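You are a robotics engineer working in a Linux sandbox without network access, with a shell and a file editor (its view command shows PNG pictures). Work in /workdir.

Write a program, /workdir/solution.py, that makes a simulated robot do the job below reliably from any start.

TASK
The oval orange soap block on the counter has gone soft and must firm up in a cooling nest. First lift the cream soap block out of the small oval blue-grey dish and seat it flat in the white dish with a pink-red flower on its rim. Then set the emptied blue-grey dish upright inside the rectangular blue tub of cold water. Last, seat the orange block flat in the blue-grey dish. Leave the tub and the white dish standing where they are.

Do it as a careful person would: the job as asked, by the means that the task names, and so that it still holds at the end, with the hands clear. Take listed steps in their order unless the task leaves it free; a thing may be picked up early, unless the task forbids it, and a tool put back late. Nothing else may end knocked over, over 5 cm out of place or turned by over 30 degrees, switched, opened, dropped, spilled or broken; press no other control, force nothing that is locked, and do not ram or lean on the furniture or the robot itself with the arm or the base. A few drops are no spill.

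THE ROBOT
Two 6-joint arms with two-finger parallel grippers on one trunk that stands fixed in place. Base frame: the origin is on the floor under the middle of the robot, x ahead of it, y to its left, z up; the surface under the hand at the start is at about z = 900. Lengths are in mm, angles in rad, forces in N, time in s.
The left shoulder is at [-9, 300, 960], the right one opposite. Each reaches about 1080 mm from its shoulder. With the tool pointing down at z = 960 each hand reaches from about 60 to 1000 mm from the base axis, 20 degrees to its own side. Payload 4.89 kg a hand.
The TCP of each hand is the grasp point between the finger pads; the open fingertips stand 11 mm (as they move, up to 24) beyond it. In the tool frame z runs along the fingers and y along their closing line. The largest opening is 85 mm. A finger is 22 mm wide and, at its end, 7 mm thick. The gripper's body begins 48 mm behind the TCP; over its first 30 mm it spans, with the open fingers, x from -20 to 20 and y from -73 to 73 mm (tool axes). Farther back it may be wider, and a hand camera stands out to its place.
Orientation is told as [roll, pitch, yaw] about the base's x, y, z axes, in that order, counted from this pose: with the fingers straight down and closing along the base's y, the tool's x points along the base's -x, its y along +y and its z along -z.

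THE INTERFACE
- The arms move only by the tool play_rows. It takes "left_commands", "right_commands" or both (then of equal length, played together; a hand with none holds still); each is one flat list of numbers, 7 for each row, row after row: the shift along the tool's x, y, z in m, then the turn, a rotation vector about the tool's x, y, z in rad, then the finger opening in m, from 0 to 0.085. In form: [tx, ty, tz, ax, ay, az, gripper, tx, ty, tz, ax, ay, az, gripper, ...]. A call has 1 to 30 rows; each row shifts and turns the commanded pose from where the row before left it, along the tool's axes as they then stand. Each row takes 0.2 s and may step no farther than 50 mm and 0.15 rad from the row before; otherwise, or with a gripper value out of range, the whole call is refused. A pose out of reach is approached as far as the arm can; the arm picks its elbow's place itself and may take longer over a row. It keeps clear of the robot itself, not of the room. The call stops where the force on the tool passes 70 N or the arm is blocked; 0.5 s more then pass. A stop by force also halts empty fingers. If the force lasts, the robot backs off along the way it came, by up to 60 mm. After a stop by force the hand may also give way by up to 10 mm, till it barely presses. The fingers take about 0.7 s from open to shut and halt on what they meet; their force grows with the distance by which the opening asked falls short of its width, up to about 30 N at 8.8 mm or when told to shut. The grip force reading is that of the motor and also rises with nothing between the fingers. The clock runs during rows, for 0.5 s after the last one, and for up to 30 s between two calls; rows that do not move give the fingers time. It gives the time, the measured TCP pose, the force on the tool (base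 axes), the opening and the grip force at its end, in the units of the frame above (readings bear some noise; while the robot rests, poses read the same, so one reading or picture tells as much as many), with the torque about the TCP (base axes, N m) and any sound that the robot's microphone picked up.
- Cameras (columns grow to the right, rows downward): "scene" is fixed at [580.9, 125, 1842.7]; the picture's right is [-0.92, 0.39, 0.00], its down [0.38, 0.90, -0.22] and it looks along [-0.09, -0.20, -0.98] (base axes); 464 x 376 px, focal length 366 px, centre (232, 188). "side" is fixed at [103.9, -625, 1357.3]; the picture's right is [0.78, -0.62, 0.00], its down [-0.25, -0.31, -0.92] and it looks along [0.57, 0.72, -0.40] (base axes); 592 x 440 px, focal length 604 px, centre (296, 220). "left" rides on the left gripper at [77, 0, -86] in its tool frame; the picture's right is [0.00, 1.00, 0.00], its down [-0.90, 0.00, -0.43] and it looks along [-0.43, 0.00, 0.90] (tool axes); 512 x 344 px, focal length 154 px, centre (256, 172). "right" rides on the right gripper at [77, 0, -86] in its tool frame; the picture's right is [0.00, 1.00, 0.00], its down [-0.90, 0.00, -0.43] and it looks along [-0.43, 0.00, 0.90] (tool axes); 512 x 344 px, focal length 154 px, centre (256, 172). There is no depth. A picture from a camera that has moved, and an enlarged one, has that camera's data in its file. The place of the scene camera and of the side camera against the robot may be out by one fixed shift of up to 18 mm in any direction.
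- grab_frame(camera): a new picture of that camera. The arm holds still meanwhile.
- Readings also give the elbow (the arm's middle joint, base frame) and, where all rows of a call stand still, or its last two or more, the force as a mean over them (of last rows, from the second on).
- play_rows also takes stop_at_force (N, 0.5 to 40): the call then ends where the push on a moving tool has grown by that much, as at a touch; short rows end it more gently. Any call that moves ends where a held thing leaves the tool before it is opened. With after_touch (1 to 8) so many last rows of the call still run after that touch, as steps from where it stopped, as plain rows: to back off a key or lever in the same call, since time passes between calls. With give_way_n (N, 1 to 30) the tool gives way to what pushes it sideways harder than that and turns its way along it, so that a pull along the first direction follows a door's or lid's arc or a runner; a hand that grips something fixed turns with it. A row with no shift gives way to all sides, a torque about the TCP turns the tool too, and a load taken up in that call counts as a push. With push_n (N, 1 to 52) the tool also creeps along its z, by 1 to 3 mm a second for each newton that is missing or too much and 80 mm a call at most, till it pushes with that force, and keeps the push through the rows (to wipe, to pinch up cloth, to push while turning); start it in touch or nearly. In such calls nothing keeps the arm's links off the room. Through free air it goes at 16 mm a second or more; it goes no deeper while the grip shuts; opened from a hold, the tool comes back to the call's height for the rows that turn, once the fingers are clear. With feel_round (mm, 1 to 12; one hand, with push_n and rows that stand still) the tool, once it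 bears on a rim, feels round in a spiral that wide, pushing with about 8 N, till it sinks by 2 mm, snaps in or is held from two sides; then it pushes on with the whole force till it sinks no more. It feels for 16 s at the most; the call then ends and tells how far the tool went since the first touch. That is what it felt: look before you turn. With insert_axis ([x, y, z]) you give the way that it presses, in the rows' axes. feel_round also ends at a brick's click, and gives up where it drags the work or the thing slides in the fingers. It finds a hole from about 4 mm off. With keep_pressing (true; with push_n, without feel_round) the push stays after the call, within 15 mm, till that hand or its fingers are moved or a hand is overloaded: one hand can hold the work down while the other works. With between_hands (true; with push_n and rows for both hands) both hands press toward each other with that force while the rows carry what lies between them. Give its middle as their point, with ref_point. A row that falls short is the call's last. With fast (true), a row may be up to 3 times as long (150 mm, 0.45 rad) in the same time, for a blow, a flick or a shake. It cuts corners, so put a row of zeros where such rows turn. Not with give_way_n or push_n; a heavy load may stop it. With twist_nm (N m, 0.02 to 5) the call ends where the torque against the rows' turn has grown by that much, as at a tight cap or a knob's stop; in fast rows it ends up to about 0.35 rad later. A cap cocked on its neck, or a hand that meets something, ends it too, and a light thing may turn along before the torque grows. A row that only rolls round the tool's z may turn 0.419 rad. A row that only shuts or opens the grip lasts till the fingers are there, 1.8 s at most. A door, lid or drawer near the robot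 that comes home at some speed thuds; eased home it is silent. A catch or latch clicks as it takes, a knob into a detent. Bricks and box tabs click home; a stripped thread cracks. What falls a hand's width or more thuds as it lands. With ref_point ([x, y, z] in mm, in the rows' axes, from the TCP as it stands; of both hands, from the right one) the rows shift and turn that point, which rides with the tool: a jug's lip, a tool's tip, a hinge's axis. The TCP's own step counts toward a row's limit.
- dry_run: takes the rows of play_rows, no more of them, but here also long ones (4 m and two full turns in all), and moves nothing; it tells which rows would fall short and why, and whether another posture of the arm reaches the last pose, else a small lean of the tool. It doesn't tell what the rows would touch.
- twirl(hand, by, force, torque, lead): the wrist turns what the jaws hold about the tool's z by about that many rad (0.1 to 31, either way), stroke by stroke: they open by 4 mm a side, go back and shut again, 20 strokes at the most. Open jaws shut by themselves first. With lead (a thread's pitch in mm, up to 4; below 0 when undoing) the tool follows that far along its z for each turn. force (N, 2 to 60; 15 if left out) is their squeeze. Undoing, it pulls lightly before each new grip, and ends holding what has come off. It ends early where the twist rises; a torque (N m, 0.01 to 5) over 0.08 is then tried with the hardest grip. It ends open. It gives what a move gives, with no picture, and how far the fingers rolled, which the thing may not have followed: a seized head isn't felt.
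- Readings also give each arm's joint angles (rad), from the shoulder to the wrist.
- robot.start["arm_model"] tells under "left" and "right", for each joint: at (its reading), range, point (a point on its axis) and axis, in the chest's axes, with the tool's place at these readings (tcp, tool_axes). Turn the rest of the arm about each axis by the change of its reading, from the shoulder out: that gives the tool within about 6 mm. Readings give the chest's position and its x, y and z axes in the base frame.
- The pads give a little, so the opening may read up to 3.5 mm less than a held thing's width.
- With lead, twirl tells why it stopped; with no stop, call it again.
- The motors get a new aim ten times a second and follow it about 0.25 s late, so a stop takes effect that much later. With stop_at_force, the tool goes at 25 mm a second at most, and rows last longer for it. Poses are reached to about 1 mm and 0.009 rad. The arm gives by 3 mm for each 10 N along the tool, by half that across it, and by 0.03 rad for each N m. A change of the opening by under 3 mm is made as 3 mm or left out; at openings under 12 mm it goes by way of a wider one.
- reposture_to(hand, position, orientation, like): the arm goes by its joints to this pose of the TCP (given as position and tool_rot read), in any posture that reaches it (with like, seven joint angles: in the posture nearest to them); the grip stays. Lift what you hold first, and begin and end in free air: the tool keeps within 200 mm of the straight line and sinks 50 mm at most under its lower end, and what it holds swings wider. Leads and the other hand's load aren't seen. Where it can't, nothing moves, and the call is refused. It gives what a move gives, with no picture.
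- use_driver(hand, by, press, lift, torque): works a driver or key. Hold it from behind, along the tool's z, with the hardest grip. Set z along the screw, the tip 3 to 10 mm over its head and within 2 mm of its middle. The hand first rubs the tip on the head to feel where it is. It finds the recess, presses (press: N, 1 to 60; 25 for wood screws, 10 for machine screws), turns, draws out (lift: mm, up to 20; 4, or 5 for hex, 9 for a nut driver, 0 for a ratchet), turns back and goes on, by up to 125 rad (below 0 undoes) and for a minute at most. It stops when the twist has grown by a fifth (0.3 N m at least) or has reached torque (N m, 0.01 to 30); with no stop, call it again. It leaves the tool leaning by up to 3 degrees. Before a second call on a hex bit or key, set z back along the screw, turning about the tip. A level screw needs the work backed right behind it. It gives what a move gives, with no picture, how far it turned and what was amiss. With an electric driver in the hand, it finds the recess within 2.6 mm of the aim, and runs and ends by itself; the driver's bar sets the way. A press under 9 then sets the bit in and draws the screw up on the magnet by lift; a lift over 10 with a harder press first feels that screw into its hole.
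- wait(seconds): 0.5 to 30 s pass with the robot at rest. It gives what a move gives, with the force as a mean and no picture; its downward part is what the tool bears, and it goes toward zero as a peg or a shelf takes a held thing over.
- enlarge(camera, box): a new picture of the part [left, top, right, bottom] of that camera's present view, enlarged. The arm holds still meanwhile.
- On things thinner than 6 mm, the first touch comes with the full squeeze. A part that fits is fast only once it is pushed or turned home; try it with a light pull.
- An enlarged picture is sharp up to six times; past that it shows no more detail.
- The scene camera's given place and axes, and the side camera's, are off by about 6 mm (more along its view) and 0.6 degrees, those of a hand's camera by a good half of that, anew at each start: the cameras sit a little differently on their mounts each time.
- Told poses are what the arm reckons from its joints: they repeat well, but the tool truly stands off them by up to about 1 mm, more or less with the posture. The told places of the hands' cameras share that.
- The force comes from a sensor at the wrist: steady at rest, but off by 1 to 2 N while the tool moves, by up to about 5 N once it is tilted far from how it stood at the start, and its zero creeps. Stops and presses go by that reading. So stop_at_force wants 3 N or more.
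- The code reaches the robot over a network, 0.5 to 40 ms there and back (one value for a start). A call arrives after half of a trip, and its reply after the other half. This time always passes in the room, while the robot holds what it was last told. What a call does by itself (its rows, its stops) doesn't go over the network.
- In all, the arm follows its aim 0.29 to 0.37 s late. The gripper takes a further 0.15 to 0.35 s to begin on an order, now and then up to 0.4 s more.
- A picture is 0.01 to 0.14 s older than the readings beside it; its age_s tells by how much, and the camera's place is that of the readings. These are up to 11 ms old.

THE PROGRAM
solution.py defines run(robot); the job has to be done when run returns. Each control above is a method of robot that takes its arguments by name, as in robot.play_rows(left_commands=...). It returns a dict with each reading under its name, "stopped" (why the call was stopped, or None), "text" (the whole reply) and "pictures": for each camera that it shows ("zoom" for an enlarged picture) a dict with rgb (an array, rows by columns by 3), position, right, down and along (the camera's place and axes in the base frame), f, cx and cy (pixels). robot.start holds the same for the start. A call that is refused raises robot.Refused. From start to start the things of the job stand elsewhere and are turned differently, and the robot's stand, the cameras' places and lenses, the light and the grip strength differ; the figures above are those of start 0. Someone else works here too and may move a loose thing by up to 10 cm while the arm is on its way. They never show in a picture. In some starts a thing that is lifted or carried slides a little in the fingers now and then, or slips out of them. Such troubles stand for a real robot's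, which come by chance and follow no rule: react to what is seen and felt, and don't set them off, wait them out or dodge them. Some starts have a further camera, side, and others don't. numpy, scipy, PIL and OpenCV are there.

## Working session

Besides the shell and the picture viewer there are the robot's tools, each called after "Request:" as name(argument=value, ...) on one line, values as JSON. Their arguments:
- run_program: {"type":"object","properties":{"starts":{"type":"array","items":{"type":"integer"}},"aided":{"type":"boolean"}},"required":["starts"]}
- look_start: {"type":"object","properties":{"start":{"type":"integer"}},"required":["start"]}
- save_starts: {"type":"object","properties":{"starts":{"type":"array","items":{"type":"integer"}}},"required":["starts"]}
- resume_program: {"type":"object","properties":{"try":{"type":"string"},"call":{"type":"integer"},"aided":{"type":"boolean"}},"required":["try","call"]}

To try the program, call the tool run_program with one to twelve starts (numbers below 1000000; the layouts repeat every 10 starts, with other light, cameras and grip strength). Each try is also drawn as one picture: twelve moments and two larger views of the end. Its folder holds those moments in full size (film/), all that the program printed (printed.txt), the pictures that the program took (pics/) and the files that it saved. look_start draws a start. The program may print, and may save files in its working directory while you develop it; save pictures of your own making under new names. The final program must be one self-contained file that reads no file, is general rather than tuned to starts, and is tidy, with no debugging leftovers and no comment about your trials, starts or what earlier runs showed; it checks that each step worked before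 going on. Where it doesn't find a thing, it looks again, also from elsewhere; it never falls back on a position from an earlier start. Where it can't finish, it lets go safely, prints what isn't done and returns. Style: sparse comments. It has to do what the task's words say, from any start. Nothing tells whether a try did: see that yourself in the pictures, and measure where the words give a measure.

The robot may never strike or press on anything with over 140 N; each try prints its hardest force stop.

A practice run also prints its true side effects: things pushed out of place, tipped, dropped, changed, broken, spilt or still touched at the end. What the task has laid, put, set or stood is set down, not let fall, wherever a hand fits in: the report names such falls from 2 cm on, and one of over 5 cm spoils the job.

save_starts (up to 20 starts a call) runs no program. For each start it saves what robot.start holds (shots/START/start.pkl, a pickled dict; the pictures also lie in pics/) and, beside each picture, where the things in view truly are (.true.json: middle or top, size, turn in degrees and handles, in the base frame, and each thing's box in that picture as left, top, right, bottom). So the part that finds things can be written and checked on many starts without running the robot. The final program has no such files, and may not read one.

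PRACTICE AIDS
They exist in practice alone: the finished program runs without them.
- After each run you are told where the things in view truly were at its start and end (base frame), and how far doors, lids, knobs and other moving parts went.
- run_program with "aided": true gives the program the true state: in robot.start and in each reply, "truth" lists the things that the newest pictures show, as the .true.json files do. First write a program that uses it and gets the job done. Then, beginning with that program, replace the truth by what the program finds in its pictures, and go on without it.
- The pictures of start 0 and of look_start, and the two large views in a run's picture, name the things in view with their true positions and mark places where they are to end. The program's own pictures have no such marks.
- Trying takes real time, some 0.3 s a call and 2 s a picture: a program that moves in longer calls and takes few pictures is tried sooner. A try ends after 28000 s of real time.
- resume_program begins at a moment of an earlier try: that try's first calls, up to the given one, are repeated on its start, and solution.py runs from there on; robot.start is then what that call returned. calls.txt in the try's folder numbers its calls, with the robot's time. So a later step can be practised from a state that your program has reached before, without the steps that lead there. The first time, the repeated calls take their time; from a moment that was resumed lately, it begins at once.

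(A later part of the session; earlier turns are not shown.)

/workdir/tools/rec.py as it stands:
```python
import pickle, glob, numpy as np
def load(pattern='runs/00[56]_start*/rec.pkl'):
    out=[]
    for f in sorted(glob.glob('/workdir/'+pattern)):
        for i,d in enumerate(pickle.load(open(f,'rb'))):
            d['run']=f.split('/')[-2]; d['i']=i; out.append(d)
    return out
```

```bash
cd /workdir; ls -la . src tools out | head -100; cat src/vision.py
```

```text
.:
total 48
drwxr-xr-x  9 agent agent 4096 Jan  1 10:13 .
drwxr-xr-x 22 root  root  4096 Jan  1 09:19 ..
drwxr-xr-x  2 agent agent 4096 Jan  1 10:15 out
drwxr-xr-x  2 agent agent 4096 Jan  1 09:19 pics
drwxr-xr-x 15 agent agent 4096 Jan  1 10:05 runs
drwxr-xr-x 22 agent agent 4096 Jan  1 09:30 shots
-rw-r--r--  1 agent agent 9497 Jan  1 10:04 solution.py
drwxr-xr-x  2 agent agent 4096 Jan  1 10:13 src
drwxr-xr-x  3 agent agent 4096 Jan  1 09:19 start0
drwxr-xr-x  2 agent agent 4096 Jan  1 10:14 tools

out:
total 7420
drwxr-xr-x 2 agent agent    4096 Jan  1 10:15 .
drwxr-xr-x 9 agent agent    4096 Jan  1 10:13 ..
-rw-r--r-- 1 agent agent 1896433 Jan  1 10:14 a.png
-rw-r--r-- 1 agent agent 2212114 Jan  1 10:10 b.png
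-rw-r--r-- 1 agent agent    2132 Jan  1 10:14 cal.pkl
-rw-r--r-- 1 agent agent 1731925 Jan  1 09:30 m1.png
-rw-r--r-- 1 agent agent 1735309 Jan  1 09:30 m2.png
-rw-r--r-- 1 agent agent     881 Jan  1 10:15 q.pkl

src:
total 28
drwxr-xr-x 2 agent agent  4096 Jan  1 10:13 .
drwxr-xr-x 9 agent agent  4096 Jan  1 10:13 ..
-rw-r--r-- 1 agent agent 16426 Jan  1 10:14 vision.py

tools:
total 68
drwxr-xr-x 2 agent agent 4096 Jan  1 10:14 .
drwxr-xr-x 9 agent agent 4096 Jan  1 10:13 ..
-rw-r--r-- 1 agent agent 9497 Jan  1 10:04 aided1.py
-rw-r--r-- 1 agent agent 1688 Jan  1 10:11 avg.py
-rw-r--r-- 1 agent agent 2137 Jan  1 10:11 col.py
-rw-r--r-- 1 agent agent 1773 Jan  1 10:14 dev.py
-rw-r--r-- 1 agent agent 2160 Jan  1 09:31 lib0.py
-rw-r--r-- 1 agent agent  275 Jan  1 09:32 m.py
-rw-r--r-- 1 agent agent  724 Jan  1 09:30 mont.py
-rw-r--r-- 1 agent agent  280 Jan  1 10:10 rec.py
-rw-r--r-- 1 agent agent 1109 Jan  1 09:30 summ.py
-rw-r--r-- 1 agent agent  614 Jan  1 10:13 t1.py
-rw-r--r-- 1 agent agent 2020 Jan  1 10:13 t2.py
-rw-r--r-- 1 agent agent  760 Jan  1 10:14 t3.py
-rw-r--r-- 1 agent agent 3252 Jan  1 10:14 t4.py
"""Cooling nest: cream soap into the flowered dish, grey dish into the tub, orange soap into the grey dish.

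Things are found by matching shape models to the hand cameras' pictures. Lengths in mm, angles in rad.
"""
from dataclasses import dataclass

import cv2
import numpy as np
from scipy.spatial.transform import Rotation

COUNTER = 900.0
UP = np.array([0.0, 0.0, 1.0])

# (log R/G, log B/G) against the bare counter, and the spread about that hue
COLOURS = {
    "bare": ((0.0, 0.0), 0.05),
    "cream": ((0.02, -0.10), 0.03),
    "orange": ((0.33, -0.45), 0.09),
    "grey": ((-0.12, 0.05), 0.045),
    "blue": ((-0.42, 0.40), 0.13),
    "leaf": ((-0.26, -0.25), 0.10),
    "flower": ((0.80, 0.16), 0.16),
}


# ---------------------------------------------------------------- geometry

def turn(vector):
    return Rotation.from_rotvec(vector).as_matrix()


def wrap(angle, period=2 * np.pi):
    return (angle + period / 2) % period - period / 2


@dataclass
class Pose:
    p: np.ndarray
    R: np.ndarray

    @staticmethod
    def flat(x, y, z, yaw):
        return Pose(np.array([x, y, z], float), turn(UP * yaw))

    def __matmul__(self, other):
        if isinstance(other, Pose):
            return Pose(self.p + self.R @ other.p, self.R @ other.R)
        return np.asarray(other) @ self.R.T + self.p

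    def inverse(self):
        return Pose(-self.R.T @ self.p, self.R.T)

    def shifted(self, by):
        return Pose(self.p + by, self.R)

    def at_height(self, z):
        return Pose(np.array([self.p[0], self.p[1], z]), self.R)

    @property
    def yaw(self):
        return np.arctan2(self.R[1, 0], self.R[0, 0])

    @property
    def tilt(self):
        return np.arccos(min(1.0, abs(self.R[2, 2])))


def oval(a, b, z, power=2.0, centre=(0.0, 0.0), angle=0.0, spacing=3.0):
    """Evenly spaced points on a level superellipse."""
    t = np.linspace(0, 2 * np.pi, 361)
    radius = (np.abs(np.cos(t) / a) ** power + np.abs(np.sin(t) / b) ** power) ** (-1 / power)
    points = np.c_[radius * np.cos(t + angle) + centre[0], radius * np.sin(t + angle) + centre[1], np.full(361, z)]
    return resample(points, spacing)


def rounded_box(a, b, z, corner, spacing=4.0):
    t = (np.arange(41) % 40 + 0.5) * np.pi / 20
    x = np.sign(np.cos(t)) * (a - corner) + corner * np.cos(t)
    y = np.sign(np.sin(t)) * (b - corner) + corner * np.sin(t)
    return resample(np.c_[x, y, np.full(41, z)], spacing)


def resample(loop, spacing, measure=None):
    """Even points along a closed line; `measure` gives the coordinates in which they are to be even."""
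    steps = np.linalg.norm(np.diff(loop if measure is None else measure, axis=0), axis=1)
    along = np.r_[0, np.cumsum(steps)]
    at = np.linspace(0, along[-1], max(8, int(along[-1] / spacing)), endpoint=False)
    return np.stack([np.interp(at, along, loop[:, k]) for k in range(3)], 1)


def with_tangents(loops):
    points = np.concatenate(loops)
    tangents = np.concatenate([np.roll(loop, -1, 0) - np.roll(loop, 1, 0) for loop in loops])
    return points, tangents / np.linalg.norm(tangents, axis=1, keepdims=True)


# ---------------------------------------------------------------- things

@dataclass(eq=False)
class Shape:
    """Origin in the middle of the underside (of a soap: of its body), x along the length."""
    name: str
    half: tuple
    rest: float      # height of the origin over what the thing stands on
    level: float     # height of the main outline
    body: np.ndarray
    lines: list      # sharp edges seen from above, the main outline first; none on a soap
    patches: list    # (colour, points); together they tell the thing by its colours
    surround: np.ndarray
    period: float = np.pi
    floor: float = 0.0


def soap_shape(name, colour, a, b, half_height):
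    heights = np.sin(np.linspace(-1, 1, 13) * 1.2) / np.sin(1.2)
    scales = np.sqrt(1 - 0.45 * heights ** 2)
    body = np.concatenate([oval(a * s, b * s, z * half_height, 2.7, spacing=2.0) for z, s in zip(heights, scales)])
    inside = np.concatenate([oval(a * s, b * s, 0.0, 2.7) for s in (0.3, 0.6, 0.85)])
    return Shape(name, (a, b), half_height, 0.0, body, [], [(colour, inside)], oval(a + 9, b + 9, 0.0, 2.7))


def dish_shape():
    rim = oval(56.5, 41, 29)
    wall = np.concatenate([oval(54, 38.5, 29), oval(50, 35, 24), oval(45, 30, 22)])
    return Shape("blue-grey dish", (56.5, 41), 0.0, 29.0, np.r_[rim, oval(52, 37, 5)],
                 [rim, oval(53.5, 38, 29), oval(49, 33.5, 16)], [("grey", wall)], oval(64, 48, 29), floor=16.0)


def tub_shape():
    rim = rounded_box(80, 55, 49, 13)
    wall = np.r_[rounded_box(78.5, 53.5, 49, 12), rounded_box(76, 51, 46, 10)]
    return Shape("blue tub", (80, 55), 0.0, 49.0, np.r_[rim, rounded_box(80, 55, 3, 13)],
                 [rim, rounded_box(77, 52, 49, 10)], [("blue", wall)], rounded_box(90, 65, 49, 20), floor=4.0)


def flowered_shape():
    leaves = [(18.5, 7, (54, -16), 0.91), (23, 9, (-41.5, -28), -0.58), (18, 6, (-59.5, -2), -1.45)]
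    petals = [(11.3, 13.5, (26, -35.5), 0.0), (7, 8, (12.3, -39.5), 0.0)]

    def ovals(parts, z, scale):
        return [oval(a * scale, b * scale, z, 2.0, centre, angle) for a, b, centre, angle in parts]

    rim = oval(68, 45, 20)
    patches = [("leaf", np.concatenate(ovals(leaves, 22, 0.55))), ("flower", np.concatenate(ovals(petals[:1], 25, 0.55)))]
    return Shape("flowered dish", (68, 46), 0.0, 22.0, np.r_[oval(68, 46, 23), oval(60, 38, 2)],
                 [rim] + ovals(leaves, 22, 1.0) + ovals(petals, 25, 1.0), patches,
                 np.r_[oval(80, 60, 22), oval(35, 14, 22)], period=2 * np.pi, floor=6.0)


CREAM = soap_shape("cream soap", "cream", 35, 20, 13)
ORANGE = soap_shape("orange soap", "orange", 32, 19.5, 15)
DISH, TUB, FLOWERED = dish_shape(), tub_shape(), flowered_shape()


# ---------------------------------------------------------------- gripper

def fingertip(gap):
    """How far the fingertips stand beyond the TCP; the fingers swing on links."""
    return 57.15 * np.sqrt(1 - (gap / 114.3 - 0.098) ** 2) - 32.8


def gripper_parts(gap):
    """The gripper as convex parts in the tool frame: each two rectangles (half x, y from, y to, z)."""
    tip, pad = fingertip(gap), gap / 2
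    sections = [((11, pad, pad + 7.5, tip), (11, pad, pad + 14, tip - 9)),
                ((11, pad, pad + 14, tip - 9), (13, pad, pad + 15, tip - 40)),
                ((19, pad, pad + 24, tip - 40), (20, pad, pad + 33, tip - 50)),
                ((20, pad, pad + 33, tip - 50), (20, 0, 73, -75))]
    parts = [np.array([[sx * x, side * y, z] for x, y0, y1, z in pair for y in (y0, y1) for sx in (-1, 1)], float)
             for pair in sections for side in (-1, 1)]
    palm = [[sx * x, sy * 40, z] for x, z in ((20, -48), (38, -85)) for sx in (-1, 1) for sy in (-1, 1)]
    return parts + [np.array(palm, float)]


# ---------------------------------------------------------------- pictures

def sample(image, uv):
    uv = np.asarray(uv, np.float32) - 0.5
    flat = uv.reshape(-1, uv.shape[-2], 2)
    out = cv2.remap(image, flat[..., 0], flat[..., 1], cv2.INTER_LINEAR, borderValue=0)
    return out.reshape(uv.shape[:-1] + image.shape[2:])


class View:
    """A picture with its camera, as colour and edge maps."""

    def __init__(self, picture, correction=0.0):
        axes = np.array([picture[k] for k in ("right", "down", "along")], float)
        self.position, self.axes = np.array(picture["position"], float) + correction, axes
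        self.f, self.centre = picture["f"], np.array([picture["cx"], picture["cy"]], float)
        self.rgb = np.asarray(picture["rgb"], np.float32)
        self.visible = np.ones(self.rgb.shape[:2], np.float32)
        self.visible[[0, 1, -2, -1]] = self.visible[:, [0, 1, -2, -1]] = 0
        log = np.log(cv2.GaussianBlur(self.rgb, (0, 0), 0.8) + 12)
        self.light = log.mean(2)
        self.hue = np.dstack([log[..., 0] - log[..., 1], log[..., 2] - log[..., 1]])
        pale = (np.abs(self.hue[..., 0] - 0.05) < 0.16) & (np.abs(self.hue[..., 1] + 0.05) < 0.2)
        if pale.any():
            pale &= self.light >= np.median(self.light[pale])
            self.hue -= np.median(self.hue[pale], 0)
            self.light -= np.median(self.light[pale])
        self.edges = self.edge_field()
        self.maps = {}

    def edge_field(self):
        """Per pixel the edge's strength (0 to 1) along its doubled angle."""
        channels = np.dstack([self.light, 2 * cv2.GaussianBlur(self.hue, (0, 0), 0.8)])
        gx, gy = (cv2.Scharr(channels, -1, *d, scale=1 / 32) for d in ((1, 0), (0, 1)))
        xx, yy, xy = (cv2.GaussianBlur(v.sum(2), (0, 0), 0.6) for v in (gx * gx, gy * gy, gx * gy))
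        size = np.sqrt(xx + yy) + 1e-6
        strength = size / (cv2.dilate(size, np.ones((5, 5))) + 2 * np.median(size))
        return np.dstack([xx - yy, 2 * xy]) * (strength ** 2 / size ** 2)[..., None]

    def colour(self, name):
        if name not in self.maps:
            hue, spread = COLOURS[name]
            hue = np.float32(hue)
            depth = np.clip(self.hue @ hue / (hue @ hue + 1e-9), 0.75, 1.4)
            off = self.hue - depth[..., None] * hue
            self.maps[name] = np.exp(-0.5 * (off ** 2).sum(2) / spread ** 2).astype(np.float32)
        return self.maps[name]

    def project(self, points):
        d = (np.asarray(points) - self.position) @ self.axes.T
        return self.centre + self.f * d[..., :2] / np.maximum(d[..., 2:], 5.0)

    def scale(self, point):
        """Pixels per mm at that point."""
        return self.f / max(20.0, (point - self.position) @ self.axes[2])

    def hide(self, points, margin=2.0):
        """Leaves out what a convex body covers; returns the view."""
        hull = cv2.convexHull(np.clip(self.project(points), -9000, 9000).astype(np.int32))
        cv2.fillConvexPoly(self.visible, hull, 0)
        cv2.polylines(self.visible, [hull], True, 0, max(1, int(2 * margin * self.scale(points.mean(0)))))
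        return self

    def contour(self, shape, pose):
        """The edges that the thing would show here: points and tangents in the base frame."""
        points = pose @ shape.body
        uv = self.project(points)
        hull = cv2.convexHull(uv.astype(np.float32), returnPoints=False)[:, 0]
        hull = np.r_[hull, hull[0]]
        silhouette = resample(points[hull], 2 * self.scale(pose.p), uv[hull])
        return with_tangents([silhouette] + [pose @ line for line in shape.lines])

    def profiles(self, points, tangents, offsets):
        """Edge strength across a contour at the offsets (px), how visible its points are, and their normals."""
        uv = self.project(points)
        along = self.project(points + 0.5 * tangents) - uv
        normal = along[:, ::-1] * [1, -1] / (np.linalg.norm(along, axis=1, keepdims=True) + 1e-9)
        doubled = np.c_[normal[:, 0] ** 2 - normal[:, 1] ** 2, 2 * normal[:, 0] * normal[:, 1]]
        across = uv[:, None] + offsets[:, None] * normal[:, None]
        strength = np.maximum((sample(self.edges, across) * doubled[:, None]).sum(2), 0)
        return strength * sample(self.visible, across), sample(self.visible, uv), normal


@dataclass
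class Sighting:
    pose: Pose
    edge: float
    colour: float
    seen: float

    @property
    def score(self):
        return self.edge * (0.3 + 0.7 * self.colour) * min(1.0, self.seen / 0.5)


STANDING = np.array([30, 30, 1.5, 1e-4, 1e-4, 0.5])


def fit(shape, views, start, freedom=STANDING, reach=4.0):
    """Pulls the thing's edges onto those in the views. `freedom`: likely shift and turn, in the thing's axes."""
    pose = start
    for width in np.r_[np.geomspace(reach, 0.6, 12), 0.6, 0.6]:
        moved = np.r_[start.R.T @ (pose.p - start.p), Rotation.from_matrix(start.R.T @ pose.R).as_rotvec()]
        system, pull = np.diag(1 / freedom ** 2), -moved / freedom ** 2
        for view in views:
            points, tangents = view.contour(shape, pose)
            scale = view.scale(pose.p)
            sigma = max(width * scale, 0.8)
            offsets = np.linspace(-2.5, 2.5, 2 * int(2.5 * sigma) + 3) * sigma
            strength, _, normal = view.profiles(points, tangents, offsets)
            votes = strength ** 2 * np.exp(-0.5 * (offsets / sigma) ** 2)
            best = votes.max(1)
            weight = best / (best + 0.1) * (scale / sigma) ** 2 / 4
            wanted = votes @ offsets / (votes.sum(1) + 1e-9) / scale
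            motions = [np.broadcast_to(axis, points.shape) for axis in start.R.T]
            motions += [np.cross(axis, points - pose.p) for axis in start.R.T]
            uv = view.project(points)
            J = np.stack([((view.project(points + 0.01 * m) - uv) * normal).sum(1) for m in motions], 1) * 100 / scale
            system += J.T @ (J * weight[:, None])
            pull += 1.4 * J.T @ (wanted * weight)
        step = np.linalg.solve(system, pull)
        pose = Pose(pose.p + start.R @ step[:3], turn(start.R @ step[3:]) @ pose.R)
    return judge(shape, views, pose)


def judge(shape, views, pose):
    edge, colour, seen = [], [], []
    for view in views:
        offsets = np.linspace(-1, 1, 5) * max(0.8 * view.scale(pose.p), 0.8)
        strength, visible, _ = view.profiles(*view.contour(shape, pose), offsets)
        edge.append((strength.max(1) * visible).sum() / (visible.sum() + 3))
        seen.append(visible.mean())
        shares = []
        for name, points in shape.patches:
            uv = view.project(pose @ points)
            visible = sample(view.visible, uv)
            if visible.mean() > 0.2:
                shares.append(sample(view.colour(name), uv) @ visible / visible.sum())
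        colour.append(np.mean(shares) if shares else 0.0)
    return Sighting(pose, np.mean(edge), np.mean(colour), np.mean(seen))


def candidates(shape, view, centre, extent, foot=COUNTER, count=3, cell=2.0):
    """The likeliest level poses within `extent` (x, y) of `centre`, by matching a top view."""
    half = int((max(shape.half) + 35) / cell)
    xs, ys = (c + cell * np.arange(-int(e / cell) - half, int(e / cell) + half + 1) for c, e in zip(centre, extent))
    z = foot + shape.rest
    grid = np.stack(np.broadcast_arrays(xs[None], ys[:, None], z + shape.level), -1)
    uv = view.project(grid)
    visible = sample(view.visible, uv)
    blur = max(0.5, 0.5 * cell * view.scale(grid.mean((0, 1))))

    def top_view(image):
        return sample(cv2.GaussianBlur(image, (0, 0), blur), uv)

    colours = [top_view(view.colour(name)) * visible for name, _ in shape.patches]
    field = top_view(view.edges)
    angle = np.arctan2(field[..., 1], field[..., 0]) / 2
    normal = [np.gradient(uv[..., 0], axis=k) * np.cos(angle) + np.gradient(uv[..., 1], axis=k) * np.sin(angle) for k in (1, 0)]
    doubled = 2 * np.arctan2(normal[1], normal[0])
    size = np.linalg.norm(field, axis=2) * visible
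    edges = [(size * f(doubled)).astype(np.float32) for f in (np.cos, np.sin)]
    outline, tangents = with_tangents(shape.lines or [oval(*shape.half, 0.0, 2.7)])

    def stamp(points, weights):
        kernel = np.zeros((2 * half + 1, 2 * half + 1), np.float32)
        cells = np.rint(points[:, :2] / cell).astype(int) + half
        np.add.at(kernel, (cells[:, 1], cells[:, 0]), weights / len(points))
        return kernel

    yaws = np.arange(0, shape.period, np.pi / 20)
    scores = []
    for yaw in yaws:
        R = turn(UP * yaw)
        doubled = 2 * (np.arctan2(tangents[:, 1], tangents[:, 0]) + yaw) + np.pi
        terms = [(image, 2 * stamp(outline @ R.T, f(doubled))) for image, f in zip(edges, (np.cos, np.sin))]
        for image, (_, points) in zip(colours, shape.patches):
            terms.append((image, (stamp(points @ R.T, 1.0) - stamp(shape.surround @ R.T, 0.8)) / len(colours)))
        scores.append(sum(cv2.matchTemplate(image, kernel, cv2.TM_CCORR) for image, kernel in terms))
    best, which = np.max(scores, 0), np.argmax(scores, 0)
    found = []
    for _ in range(count):
        row, col = np.unravel_index(np.argmax(best), best.shape)
        found.append(Pose.flat(xs[col + half], ys[row + half], z, yaws[which[row, col]]))
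        cv2.circle(best, (int(col), int(row)), int(12 / cell), -9, -1)
    return found


def search(shape, view, centre, extent, foot=COUNTER, count=3):
    poses = candidates(shape, view, centre, extent, foot, count)
    return sorted((fit(shape, [view], pose) for pose in poses), key=lambda s: -s.score)
```

```bash
cd /workdir; cat tools/dev.py tools/t2.py tools/t4.py; cat tools/lib0.py
```

```text
import sys; sys.path.insert(0,'/workdir/tools'); sys.path.insert(0,'/workdir/src')
from rec import *; from mont import mont; import cv2, time
import vision as V
from vision import *
N = dict(cream='milk soap bar', orange='honey soap bar', dish='soap dish', tub='tablet tub', white='flower dish')
OFF = dict(cream=0, orange=0, dish=np.pi / 2, tub=0, white=np.pi / 2)
SH = dict(cream=CREAM,orange=ORANGE,dish=DISH,tub=TUB,white=FLOWERED)
def true_pose(d,n):
    t=d['truth'].get(N[n])
    if not t: return None
    c=t.get('centre',t.get('top'))
    z={'cream':c[2],'orange':c[2],'dish':c[2]-14.2,'tub':c[2]-4,'white':c[2]-6}[n]
    return Pose.flat(c[0],c[1],z,np.radians(t['yaw'])+OFF[n])
def view_of(d,corr=0.0):
    v=View(d['pic'],corr)
    if 'p' in d:
        T=Pose(d['p']+corr,d['R'])
        for part in gripper_parts(d['gap']): v.hide(T@part)
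    return v
def draw(v,items,mask=True,s=1):
    im=np.clip(v.rgb*min(2.5,200/np.percentile(v.rgb,95)),0,255).astype(np.uint8).copy()
    if mask:
        cs,_=cv2.findContours((v.visible<0.5).astype(np.uint8),cv2.RETR_LIST,cv2.CHAIN_APPROX_NONE); cv2.drawContours(im,cs,-1,(0,255,255),1)
    if s!=1: im=cv2.resize(im,None,fx=s,fy=s,interpolation=cv2.INTER_CUBIC)
    for sh,pose,col in items:
        for u in v.project(v.contour(sh,pose)[0]):
            cv2.circle(im,(int(u[0]*s),int(u[1]*s)),1 if s>1 else 0,col,-1)
    return im
def err(pose,t,sh):
    return np.r_[pose.p-t.p,np.degrees(wrap(pose.yaw-t.yaw,sh.period))]
import pickle, os
CAL=pickle.load(open('/workdir/out/cal.pkl','rb')) if os.path.exists('/workdir/out/cal.pkl') else {}
def calview(d):
    x=CAL[d['run'],d['side']]
    v=View(d['pic'],-d['R']@x[:3]); T=Pose(d['p'],d['R'])
    for part in gripper_parts(d['gap']): v.hide(T@part)
    return v
from dev import *
import pickle
R=load()
obs=[]
for d in R:
    if d['tag'] not in('flip','close','hover','done') or not d['thing']: continue
    names={'cream':['cream','dish'],'white':['white']+(['cream'] if d['tag']=='done' else []),'tub':['tub']+(['dish'] if d['tag']=='done' else []),'dish':['dish']+(['orange'] if d['tag']=='done' else ['cream'] if d['tag']=='flip' else []),'orange':['orange']}[d['thing']]
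    v=view_of(d)
    for n in names:
        t=true_pose(d,n)
        if d['truth'][N[n]]['at']!=d['t'] and n not in ('tub','white'): continue
        s=search(SH[n],v,t.p[:2],(12,12),t.p[2]-SH[n].rest,count=1)[0]
        s=fit(SH[n],[v],s.pose,np.array([30,30,8,1e-4,1e-4,.5]),reach=2)
        e=err(s.pose,t,SH[n])
        obs.append(dict(run=d['run'],i=d['i'],side=d['side'],n=n,tag=d['tag'],e=d['R'].T@e[:3],ew=e,yaw=e[3],arm=d['R'].T@(t.p-v.position),edge=s.edge,col=s.colour,R=d['R'],t=t))
cal={}
for key in sorted({(o['run'],o['side']) for o in obs}):
    O=[o for o in obs if (o['run'],o['side'])==key]
    w=np.ones(len(O))
    for it in range(5):
        A=np.concatenate([np.c_[np.eye(3),np.cross(np.eye(3),o['arm']).T]*k*np.array([1,1,.4])[:,None] for o,k in zip(O,w)]+[np.diag([0.2]*3+[150]*3)])
        b=np.concatenate([o['e']*k*[1,1,.4] for o,k in zip(O,w)]+[np.zeros(6)])
        x=np.linalg.lstsq(A,b,rcond=None)[0]
        for o in O: o['res']=o['e']-x[:3]-np.cross(x[3:],o['arm'])
        w=np.array([1/np.sqrt(1+((o['res']*[1,1,.4])**2).sum()) for o in O])
    cal[key]=x
    if '-v' in sys.argv: print(key,x[:3].round(1),np.degrees(x[3:]).round(2))
for n in SH:
    O=[o for o in obs if o['n']==n]
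    res=np.array([np.r_[o['t'].R.T@o['R']@o['res'],o['yaw']] for o in O])
    print(n,len(O),'median',np.median(res,0).round(1),'p90',np.percentile(np.abs(res),90,axis=0).round(1),'max',np.abs(res).max(0).round(1),'edge',np.percentile([o['edge'] for o in O],[0,10,50]).round(2),'col',np.percentile([o['col'] for o in O],[0,10,50]).round(2))
pickle.dump(cal,open('../out/cal.pkl','wb'))
from dev import *
import dataclasses as dc
R=load()
def b_dish(q):
    rim=oval(q[0],q[1],q[2],q[3]); 
    return dc.replace(DISH,body=np.r_[rim,oval(q[4],q[5],q[6],q[3])],lines=[oval(q[0],q[1],q[2],q[3],spacing=5),oval(q[7],q[8],q[2],q[3],spacing=5),oval(q[9],q[10],q[11],q[3],spacing=4)])
def b_tub(q):
    return dc.replace(TUB,body=np.r_[rounded_box(q[0],q[1],q[2],q[3],2),rounded_box(q[4],q[5],q[6],q[3],2)],lines=[rounded_box(q[0],q[1],q[2],q[3],8),rounded_box(q[7],q[8],q[9],q[10],5)])
def b_white(q):
    L=[oval(q[k],q[k+1],q[k+5],2,(q[k+2],q[k+3]),q[k+4]/20) for k in range(6,36,6)]
    return dc.replace(FLOWERED,body=np.r_[oval(q[0],q[1],q[2]),oval(q[3],q[4],q[5])],lines=L)
def b_soap(base):
    def f(q):
        heights = np.sin(np.linspace(-1, 1, 13) * 1.2) / np.sin(1.2)
        scales = (1 - q[4]/20 * np.abs(heights) ** (q[5]/2))
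        return dc.replace(base,body=np.concatenate([oval(q[0]*s,q[1]*s,z*q[2],q[3]/4,spacing=2.0) for z,s in zip(heights,scales)]))
    return f
B=dict(dish=(b_dish,[57,40.7,29,2.0,53,37.5,5,54,38,48.5,33.5,16]),tub=(b_tub,[80,55,49,13,80,55,3,77,52,49,10]),
 white=(b_white,[68,45,20,60,38,2]+[v for a,b,x,y,t,z in [(18.5,7,54,-16,.91,22),(23,9,-41.5,-28,-.58,22),(18,6,-59.5,-2,-1.45,22),(11.3,13.5,26,-35.5,0,24),(7,8,12.3,-39.5,0,26)] for v in (a*.97,b*.97,x*.97,y*.97,t*20,z)]),
 cream=(b_soap(CREAM),[35,20,13,10.8,5.2,4.2]),orange=(b_soap(ORANGE),[32,19.5,15,10.8,5.2,4.2]))
if os.path.exists('../out/q.pkl'): B={k:(B[k][0],v) for k,v in pickle.load(open('../out/q.pkl','rb')).items()}
obs=[]
for d in R:
    if d['tag'] not in('flip','close','hover','done','at','target') or not d['thing']: continue
    if d['tag']=='target' and d['thing']!='white': continue
    names={'cream':['cream','dish'],'white':['white']+(['cream'] if d['tag']=='done' else []),'tub':['tub']+(['dish'] if d['tag']=='done' else []),'dish':['dish']+(['orange'] if d['tag']=='done' else ['cream'] if d['tag']=='flip' else []),'orange':['orange']}[d['thing']]
    v=calview(d); v.rgb=None; v.hue=None; v.light=None
    for n in names:
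        if d['truth'][N[n]]['at']!=d['t'] and n not in ('tub','white'): continue
        obs.append(dict(n=n,v=v,t=true_pose(d,n)))
def sc(sh,O):
    tot=0
    for o in O:
        v=o['v']; s,vis,_=v.profiles(*v.contour(sh,o['pose']),np.array([-.6,0,.6])); tot+=s.mean(1).sum()/vis.sum()
    return tot/len(O)
V.judge=lambda sh,views,pose: pose
Q={}
for n,(b,q) in B.items():
    q=np.array(q,float); O=[o for o in obs if o['n']==n]; O=O[::max(1,len(O)//40)]
    for rnd,step in enumerate((1,.6,.3,.2)):
        sh=b(q)
        for o in O: o['pose']=fit(sh,[o['v']],o['t'],np.array([1,1,.3,1e-4,1e-4,.01]),reach=2.0)
        best=sc(sh,O)
        for k in range(len(q)):
            st=step*(0.05 if (n=='dish' and k==3) else 1)
            if n in('cream','orange') and k==2: continue
            for sg in (1,-1):
                for _ in range(3):
                    r=q.copy(); r[k]+=sg*st; s=sc(b(r),O)
                    if s>best+1e-4: best,q=s,r
                    else: break
    res=np.array([o['t'].R.T@(o['pose'].p-o['t'].p) for o in O])
    print(n,round(best,3),q.round(1).tolist(),'bias',res.mean(0).round(1),flush=True); Q[n]=q
pickle.dump(Q,open('../out/q.pkl','wb'))
import numpy as np, cv2, pickle
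from scipy.spatial.transform import Rotation as Rot
R0 = np.diag([-1.0, 1.0, -1.0])
def rot_of(rpy):
    return Rot.from_euler("xyz", rpy).as_matrix() @ R0
def down(yaw, pitch=0.0, roll=0.0):
    return Rot.from_euler("xyz", [roll, pitch, yaw]).as_matrix() @ R0
class Arm:
    def __init__(s, robot, side, st):
        s.robot, s.side, s.st = robot, side, st
        s.gap = 85.0
    @property
    def p(s): return np.array(s.st['last'][s.side + "_position"], float)
    @property
    def R(s): return rot_of(s.st['last'][s.side + "_tool_rot"])
    def rows(s, p0, Ra, p1, Rb, gap, step=40.0, turn=0.14):
        rv = Rot.from_matrix(Ra.T @ Rb).as_rotvec()
        n = max(1, int(np.ceil(max(np.linalg.norm(p1 - p0) / step, np.linalg.norm(rv) / turn))))
        out = []
        for i in range(n):
            Ri = Ra @ Rot.from_rotvec(rv * i / n).as_matrix()
            out.append([*(Ri.T @ (p1 - p0) / n / 1000), *(rv / n), gap / 1000])
        return out
    def play(s, rows, **kw):
        for i in range(0, len(rows), 30):
            r = s.robot.play_rows(**{s.side + "_commands": [float(v) for row in rows[i:i + 30] for v in row]}, **kw)
            s.st['last'] = r
            if r['stopped']:
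                print('STOP', r['stopped']); break
        return r
    def go(s, p, R=None, gap=None, step=40.0, **kw):
        if gap is not None: s.gap = gap
        return s.play(s.rows(s.p, s.R, np.array(p, float), s.R if R is None else R, s.gap, step), **kw)
    def grip(s, gap, n=1):
        s.gap = gap
        return s.play([[0, 0, 0, 0, 0, 0, gap / 1000]] * n)
def project(pic, P):
    d = np.asarray(P, float) - pic['position']
    z = d @ pic['along']
    return np.stack([pic['cx'] + pic['f'] * (d @ pic['right']) / z, pic['cy'] + pic['f'] * (d @ pic['down']) / z], -1)
def zoom(robot, cam, pic, P, r):
    c = project(pic, P); d = (np.asarray(P) - pic['position']) @ pic['along']
    h, w = pic['rgb'].shape[:2]
    hw = pic['f'] * r / d; hh = hw * h / w
    box = [int(max(0, c[0] - hw)), int(max(0, c[1] - hh)), int(min(w, c[0] + hw)), int(min(h, c[1] + hh))]
    return robot.enlarge(camera=cam, box=box)
```

```bash
cd /workdir; cat tools/aided1.py; ls runs; ls runs/005_start0* | head -30
```

```text
import numpy as np, cv2, pickle, builtins
def print(*a):
    with open('log.txt', 'a') as f: builtins.print(*a, file=f)
from scipy.spatial.transform import Rotation as Rot
R0 = np.diag([-1.0, 1.0, -1.0])
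def rot_of(rpy):
    return Rot.from_euler("xyz", rpy).as_matrix() @ R0
def down(yaw, pitch=0.0, roll=0.0):
    return Rot.from_euler("xyz", [roll, pitch, yaw]).as_matrix() @ R0
class Arm:
    def __init__(s, robot, side, st):
        s.robot, s.side, s.st = robot, side, st
        s.gap = 85.0
    @property
    def p(s): return np.array(s.st['last'][s.side + "_position"], float)
    @property
    def R(s): return rot_of(s.st['last'][s.side + "_tool_rot"])
    def rows(s, p0, Ra, p1, Rb, gap, step=40.0, turn=0.14):
        rv = Rot.from_matrix(Ra.T @ Rb).as_rotvec()
        n = max(1, int(np.ceil(max(np.linalg.norm(p1 - p0) / step, np.linalg.norm(rv) / turn))))
        out = []
        for i in range(n):
            Ri = Ra @ Rot.from_rotvec(rv * i / n).as_matrix()
            out.append([*(Ri.T @ (p1 - p0) / n / 1000), *(rv / n), gap / 1000])
        return out
    def play(s, rows, **kw):
        for i in range(0, len(rows), 30):
            r = s.robot.play_rows(**{s.side + "_commands": [float(v) for row in rows[i:i + 30] for v in row]}, **kw)
            s.st['last'] = r
            if r['stopped']:
                print('STOP', r['stopped']); break
        return r
    def go(s, p, R=None, gap=None, step=40.0, **kw):
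        if gap is not None: s.gap = gap
        return s.play(s.rows(s.p, s.R, np.array(p, float), s.R if R is None else R, s.gap, step), **kw)
    def grip(s, gap, n=1):
        s.gap = gap
        return s.play([[0, 0, 0, 0, 0, 0, gap / 1000]] * n)
def project(pic, P):
    d = np.asarray(P, float) - pic['position']
    z = d @ pic['along']
    return np.stack([pic['cx'] + pic['f'] * (d @ pic['right']) / z, pic['cy'] + pic['f'] * (d @ pic['down']) / z], -1)
def zoom(robot, cam, pic, P, r):
    c = project(pic, P); d = (np.asarray(P) - pic['position']) @ pic['along']
    h, w = pic['rgb'].shape[:2]
    hw = pic['f'] * r / d; hh = hw * h / w
    box = [int(max(0, c[0] - hw)), int(max(0, c[1] - hh)), int(min(w, c[0] + hw)), int(min(h, c[1] + hh))]
    return robot.enlarge(camera=cam, box=box)
def wrap(a, per=np.pi):
    return (a + per / 2) % per - per / 2
N = dict(cream='milk soap bar', orange='honey soap bar', dish='soap dish', tub='tablet tub', white='flower dish')
OFF = dict(cream=0, orange=0, dish=np.pi / 2, tub=0, white=np.pi / 2)
def run(robot):
    st = {'last': robot.start}
    T, rec = {}, []
    def upd(r):
        for t in r.get('truth', []): T[t['name']] = dict(t, at=st['last']['time_s'])
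    upd(robot.start)
    L, Rr = Arm(robot, 'left', st), Arm(robot, 'right', st)
    pos = lambda n: np.array(T[N[n]].get('centre', T[N[n]].get('top')), float)
    yaw = lambda n: wrap(np.radians(T[N[n]]['yaw']) + OFF[n])
    mount = {}
    for a in (L, Rr):
        p = robot.start['pictures'][a.side]
        mount[a.side] = (a.R.T @ (p['position'] - a.p), a.R.T @ np.array([p['right'], p['down'], p['along']]).T, p)
    def cam(a):
        o, M, p = mount[a.side]; M = a.R @ M
        return dict(p, position=a.p + a.R @ o, right=M[:, 0], down=M[:, 1], along=M[:, 2])
    def shot(tag, a, n=None, r=120, P=None):
        if isinstance(a, str):
            f = robot.grab_frame(camera=a); pic = f['pictures'][a]
        elif n is None:
            f = robot.grab_frame(camera=a.side); pic = f['pictures'][a.side]
        else:
            f = zoom(robot, a.side, cam(a), pos(n) if P is None else P, r); pic = f['pictures']['zoom']
        upd(f)
        d = dict(tag=tag, thing=n, pic=pic, truth={k: dict(v) for k, v in T.items()}, t=st['last']['time_s'])
        if not isinstance(a, str): d.update(side=a.side, p=a.p, R=a.R, gap=st['last'][a.side + '_finger_gap'])
        rec.append(d)
    def say(tag, a, n):
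        r = st['last']; k = a.side
        print(tag, n, r['time_s'], r[k + '_position'], 'gap', r[k + '_finger_gap'], 'Fz', r[k + '_force'][2], '|', [T[N[n]].get(x) for x in ('centre', 'yaw', 'tilt', 'foot_top_z', 'at')])
    def park(a):
        s = 1 if a is L else -1
        a.go([a.p[0], a.p[1], max(a.p[2], 1080)])
        a.go([430, s * 380, 1190], down(0), step=48)
    def refresh():
        shot('scene', 'scene')
    def pinch_R(u, lean, flip):
        R = down(np.arctan2(u[1], u[0]) + np.pi / 2 + flip * np.pi)
        return Rot.from_rotvec(np.cross([0, 0, 1.0], u) * lean).as_matrix() @ R
    def held(a, lo, hi):
        return lo < st['last'][a.side + '_finger_gap'] < hi
    def soap(a, n, dest, gap, ztcp, zset):
        for attempt in range(5):
            a.go([a.p[0], a.p[1], max(a.p[2], 1030)]); refresh()
            P, y = pos(n), yaw(n)
            a.go([P[0], P[1], 1030], down(y), gap=gap); shot('close', a, n, 130); shot('wide', a)
            if np.linalg.norm(pos(n) - P) > 3: say('moved', a, n); continue
            if T[N[n]]['tilt'] > 20 or P[2] < 890: say('odd', a, n); return
            z = P[2] + ztcp
            a.go([P[0], P[1], z + 45], down(y)); shot('hover', a, n, 110)
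            if np.linalg.norm(pos(n) - P) > 3: say('moved hover', a, n); continue
            a.go([P[0], P[1], z], down(y), step=5, stop_at_force=5); shot('at', a, n, 90)
            if np.linalg.norm(pos(n) - P) > 3: say('moved at', a, n); continue
            a.grip(30, 1); say('grip', a, n); shot('gripped', a, n, 90)
            a.go([P[0], P[1], 1015], step=15); shot('lifted', a, n, 90, a.p + a.R[:, 2] * 14); say('lifted', a, n)
            if not held(a, 34, 44): a.grip(gap); continue
            Q, b = pos(dest), yaw(dest)
            u = np.array([np.cos(b), np.sin(b), 0])
            a.go(np.r_[(Q + 45 * u)[:2], 1015], down(b), step=25); shot('target', a, dest, 150); say('target', a, n)
            if not held(a, 34, 44): a.grip(gap); continue
            Q, b = pos(dest), yaw(dest)
            a.go(np.r_[Q[:2], zset + 35], down(b), step=15); shot('over', a, dest, 130); say('over', a, n)
            if not held(a, 34, 44): a.grip(gap); continue
            a.go(np.r_[Q[:2], zset + 15], down(b), step=10)
            a.go(np.r_[Q[:2], zset - 6], down(b), step=2, stop_at_force=3.5); shot('set', a, dest, 120); say('set', a, n)
            a.grip(45, 2); a.go(np.r_[Q[:2], 1030]); shot('done', a, dest, 130); say('done', a, n)
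            return
    def dish(a):
        lean = 0.26
        for attempt in range(5):
            a.go([a.p[0], a.p[1], max(a.p[2], 1030)]); refresh()
            P, y = pos('dish'), yaw('dish')
            a.go([P[0], P[1], 1030], down(y), gap=20); shot('close', a, 'dish', 130)
            if np.linalg.norm(pos('dish') - P) > 3: say('moved', a, 'dish'); continue
            if T[N['dish']]['tilt'] > 10 or P[2] < 890: say('odd', a, 'dish'); return
            u = -np.array([np.cos(y), np.sin(y), 0]); b = yaw('tub'); flip = int(b < 0)
            R = pinch_R(u, lean, flip)
            tcp = P + u * 52 + [0, 0, 4.3] - R[:, 2] * 24
            a.go(tcp + [0, 0, 88], R)
            a.go(tcp - R[:, 2] * 35, R); shot('hover', a, 'dish', 110)
            if np.linalg.norm(pos('dish') - P) > 3: say('moved hover', a, 'dish'); continue
            a.go(tcp, R, step=5, stop_at_force=5); shot('at', a, 'dish', 100)
            if np.linalg.norm(pos('dish') - P) > 3: say('moved at', a, 'dish'); a.go(tcp - R[:, 2] * 35, R); continue
            a.grip(0, 1); shot('gripped', a, 'dish', 100); say('grip', a, 'dish')
            rel = R.T @ (P - tcp)
            a.go(np.r_[tcp[:2], 1030], R, step=12); shot('lifted', a, 'dish', 100, a.p + a.R @ rel); say('lifted', a, 'dish')
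            if not held(a, 2.5, 12): a.grip(20); continue
            Q = pos('tub'); u = -np.array([np.cos(b), np.sin(b), 0]); R = pinch_R(u, lean, flip)
            tcp = np.r_[(Q - 10 * u)[:2], 918] - R @ rel
            a.go(np.r_[(tcp - 60 * R[:, 0])[:2], 1030], R, step=20); shot('target', a, 'tub', 190); say('target', a, 'dish')
            if not held(a, 2.5, 12): a.grip(20); continue
            a.go(np.r_[tcp[:2], 1030], R, step=20); a.go(np.r_[tcp[:2], 1005], R, step=20); shot('over', a, 'tub', 170); say('over', a, 'dish')
            if not held(a, 2.5, 12): a.grip(20); continue
            if np.linalg.norm(pos('tub') - Q) > 3: print('TUB MOVED', Q, pos('tub')); return
            a.go(tcp + [0, 0, 12], R, step=5, stop_at_force=3.5)
            a.go(tcp - [0, 0, 5], R, step=2, stop_at_force=3.5); shot('set', a, 'tub', 150); say('set', a, 'dish')
            a.grip(14, 2); a.go(a.p - R[:, 2] * 45, step=10); a.go(np.r_[a.p[:2], 1030]); a.go(np.r_[Q[:2], 1030], down(b)); shot('done', a, 'tub', 170); say('done', a, 'dish')
            return
    try:
        for a, s in ((L, 1), (Rr, -1)):
            a.go([500, s * 230, 1190], down(0, -0.2))
        for a in (L, Rr): shot('survey', a)
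        refresh(); park(Rr)
        for a, n in ((L, 'white'), (L, 'dish')):
            for y in (-np.pi / 2, 0, np.pi / 2):
                a.go(np.r_[pos(n)[:2], 1030], down(y)); shot('flip', a, n, 130) if y else None
            a.go(a.p, down(0))
        soap(L, 'cream', 'white', 46, 14, 933); park(L)
        for a, n in ((Rr, 'tub'),):
            for y in (-np.pi / 2, 0, np.pi / 2):
                a.go(np.r_[pos(n)[:2], 1040], down(y)); shot('flip', a, n, 170) if y else None
            a.go(a.p, down(0))
        dish(Rr); soap(Rr, 'orange', 'dish', 48, 13, 948); park(Rr); refresh()
    finally:
        pickle.dump(rec, open('rec.pkl', 'wb'))
002_start0
003_start0
004_start0
005_start0
005_start1
005_start2
005_start3
006_start4
006_start5
006_start6
006_start7
006_start8
006_start9
calls.txt
film
film.png
pics
printed.txt
rec.pkl
solution.py
```

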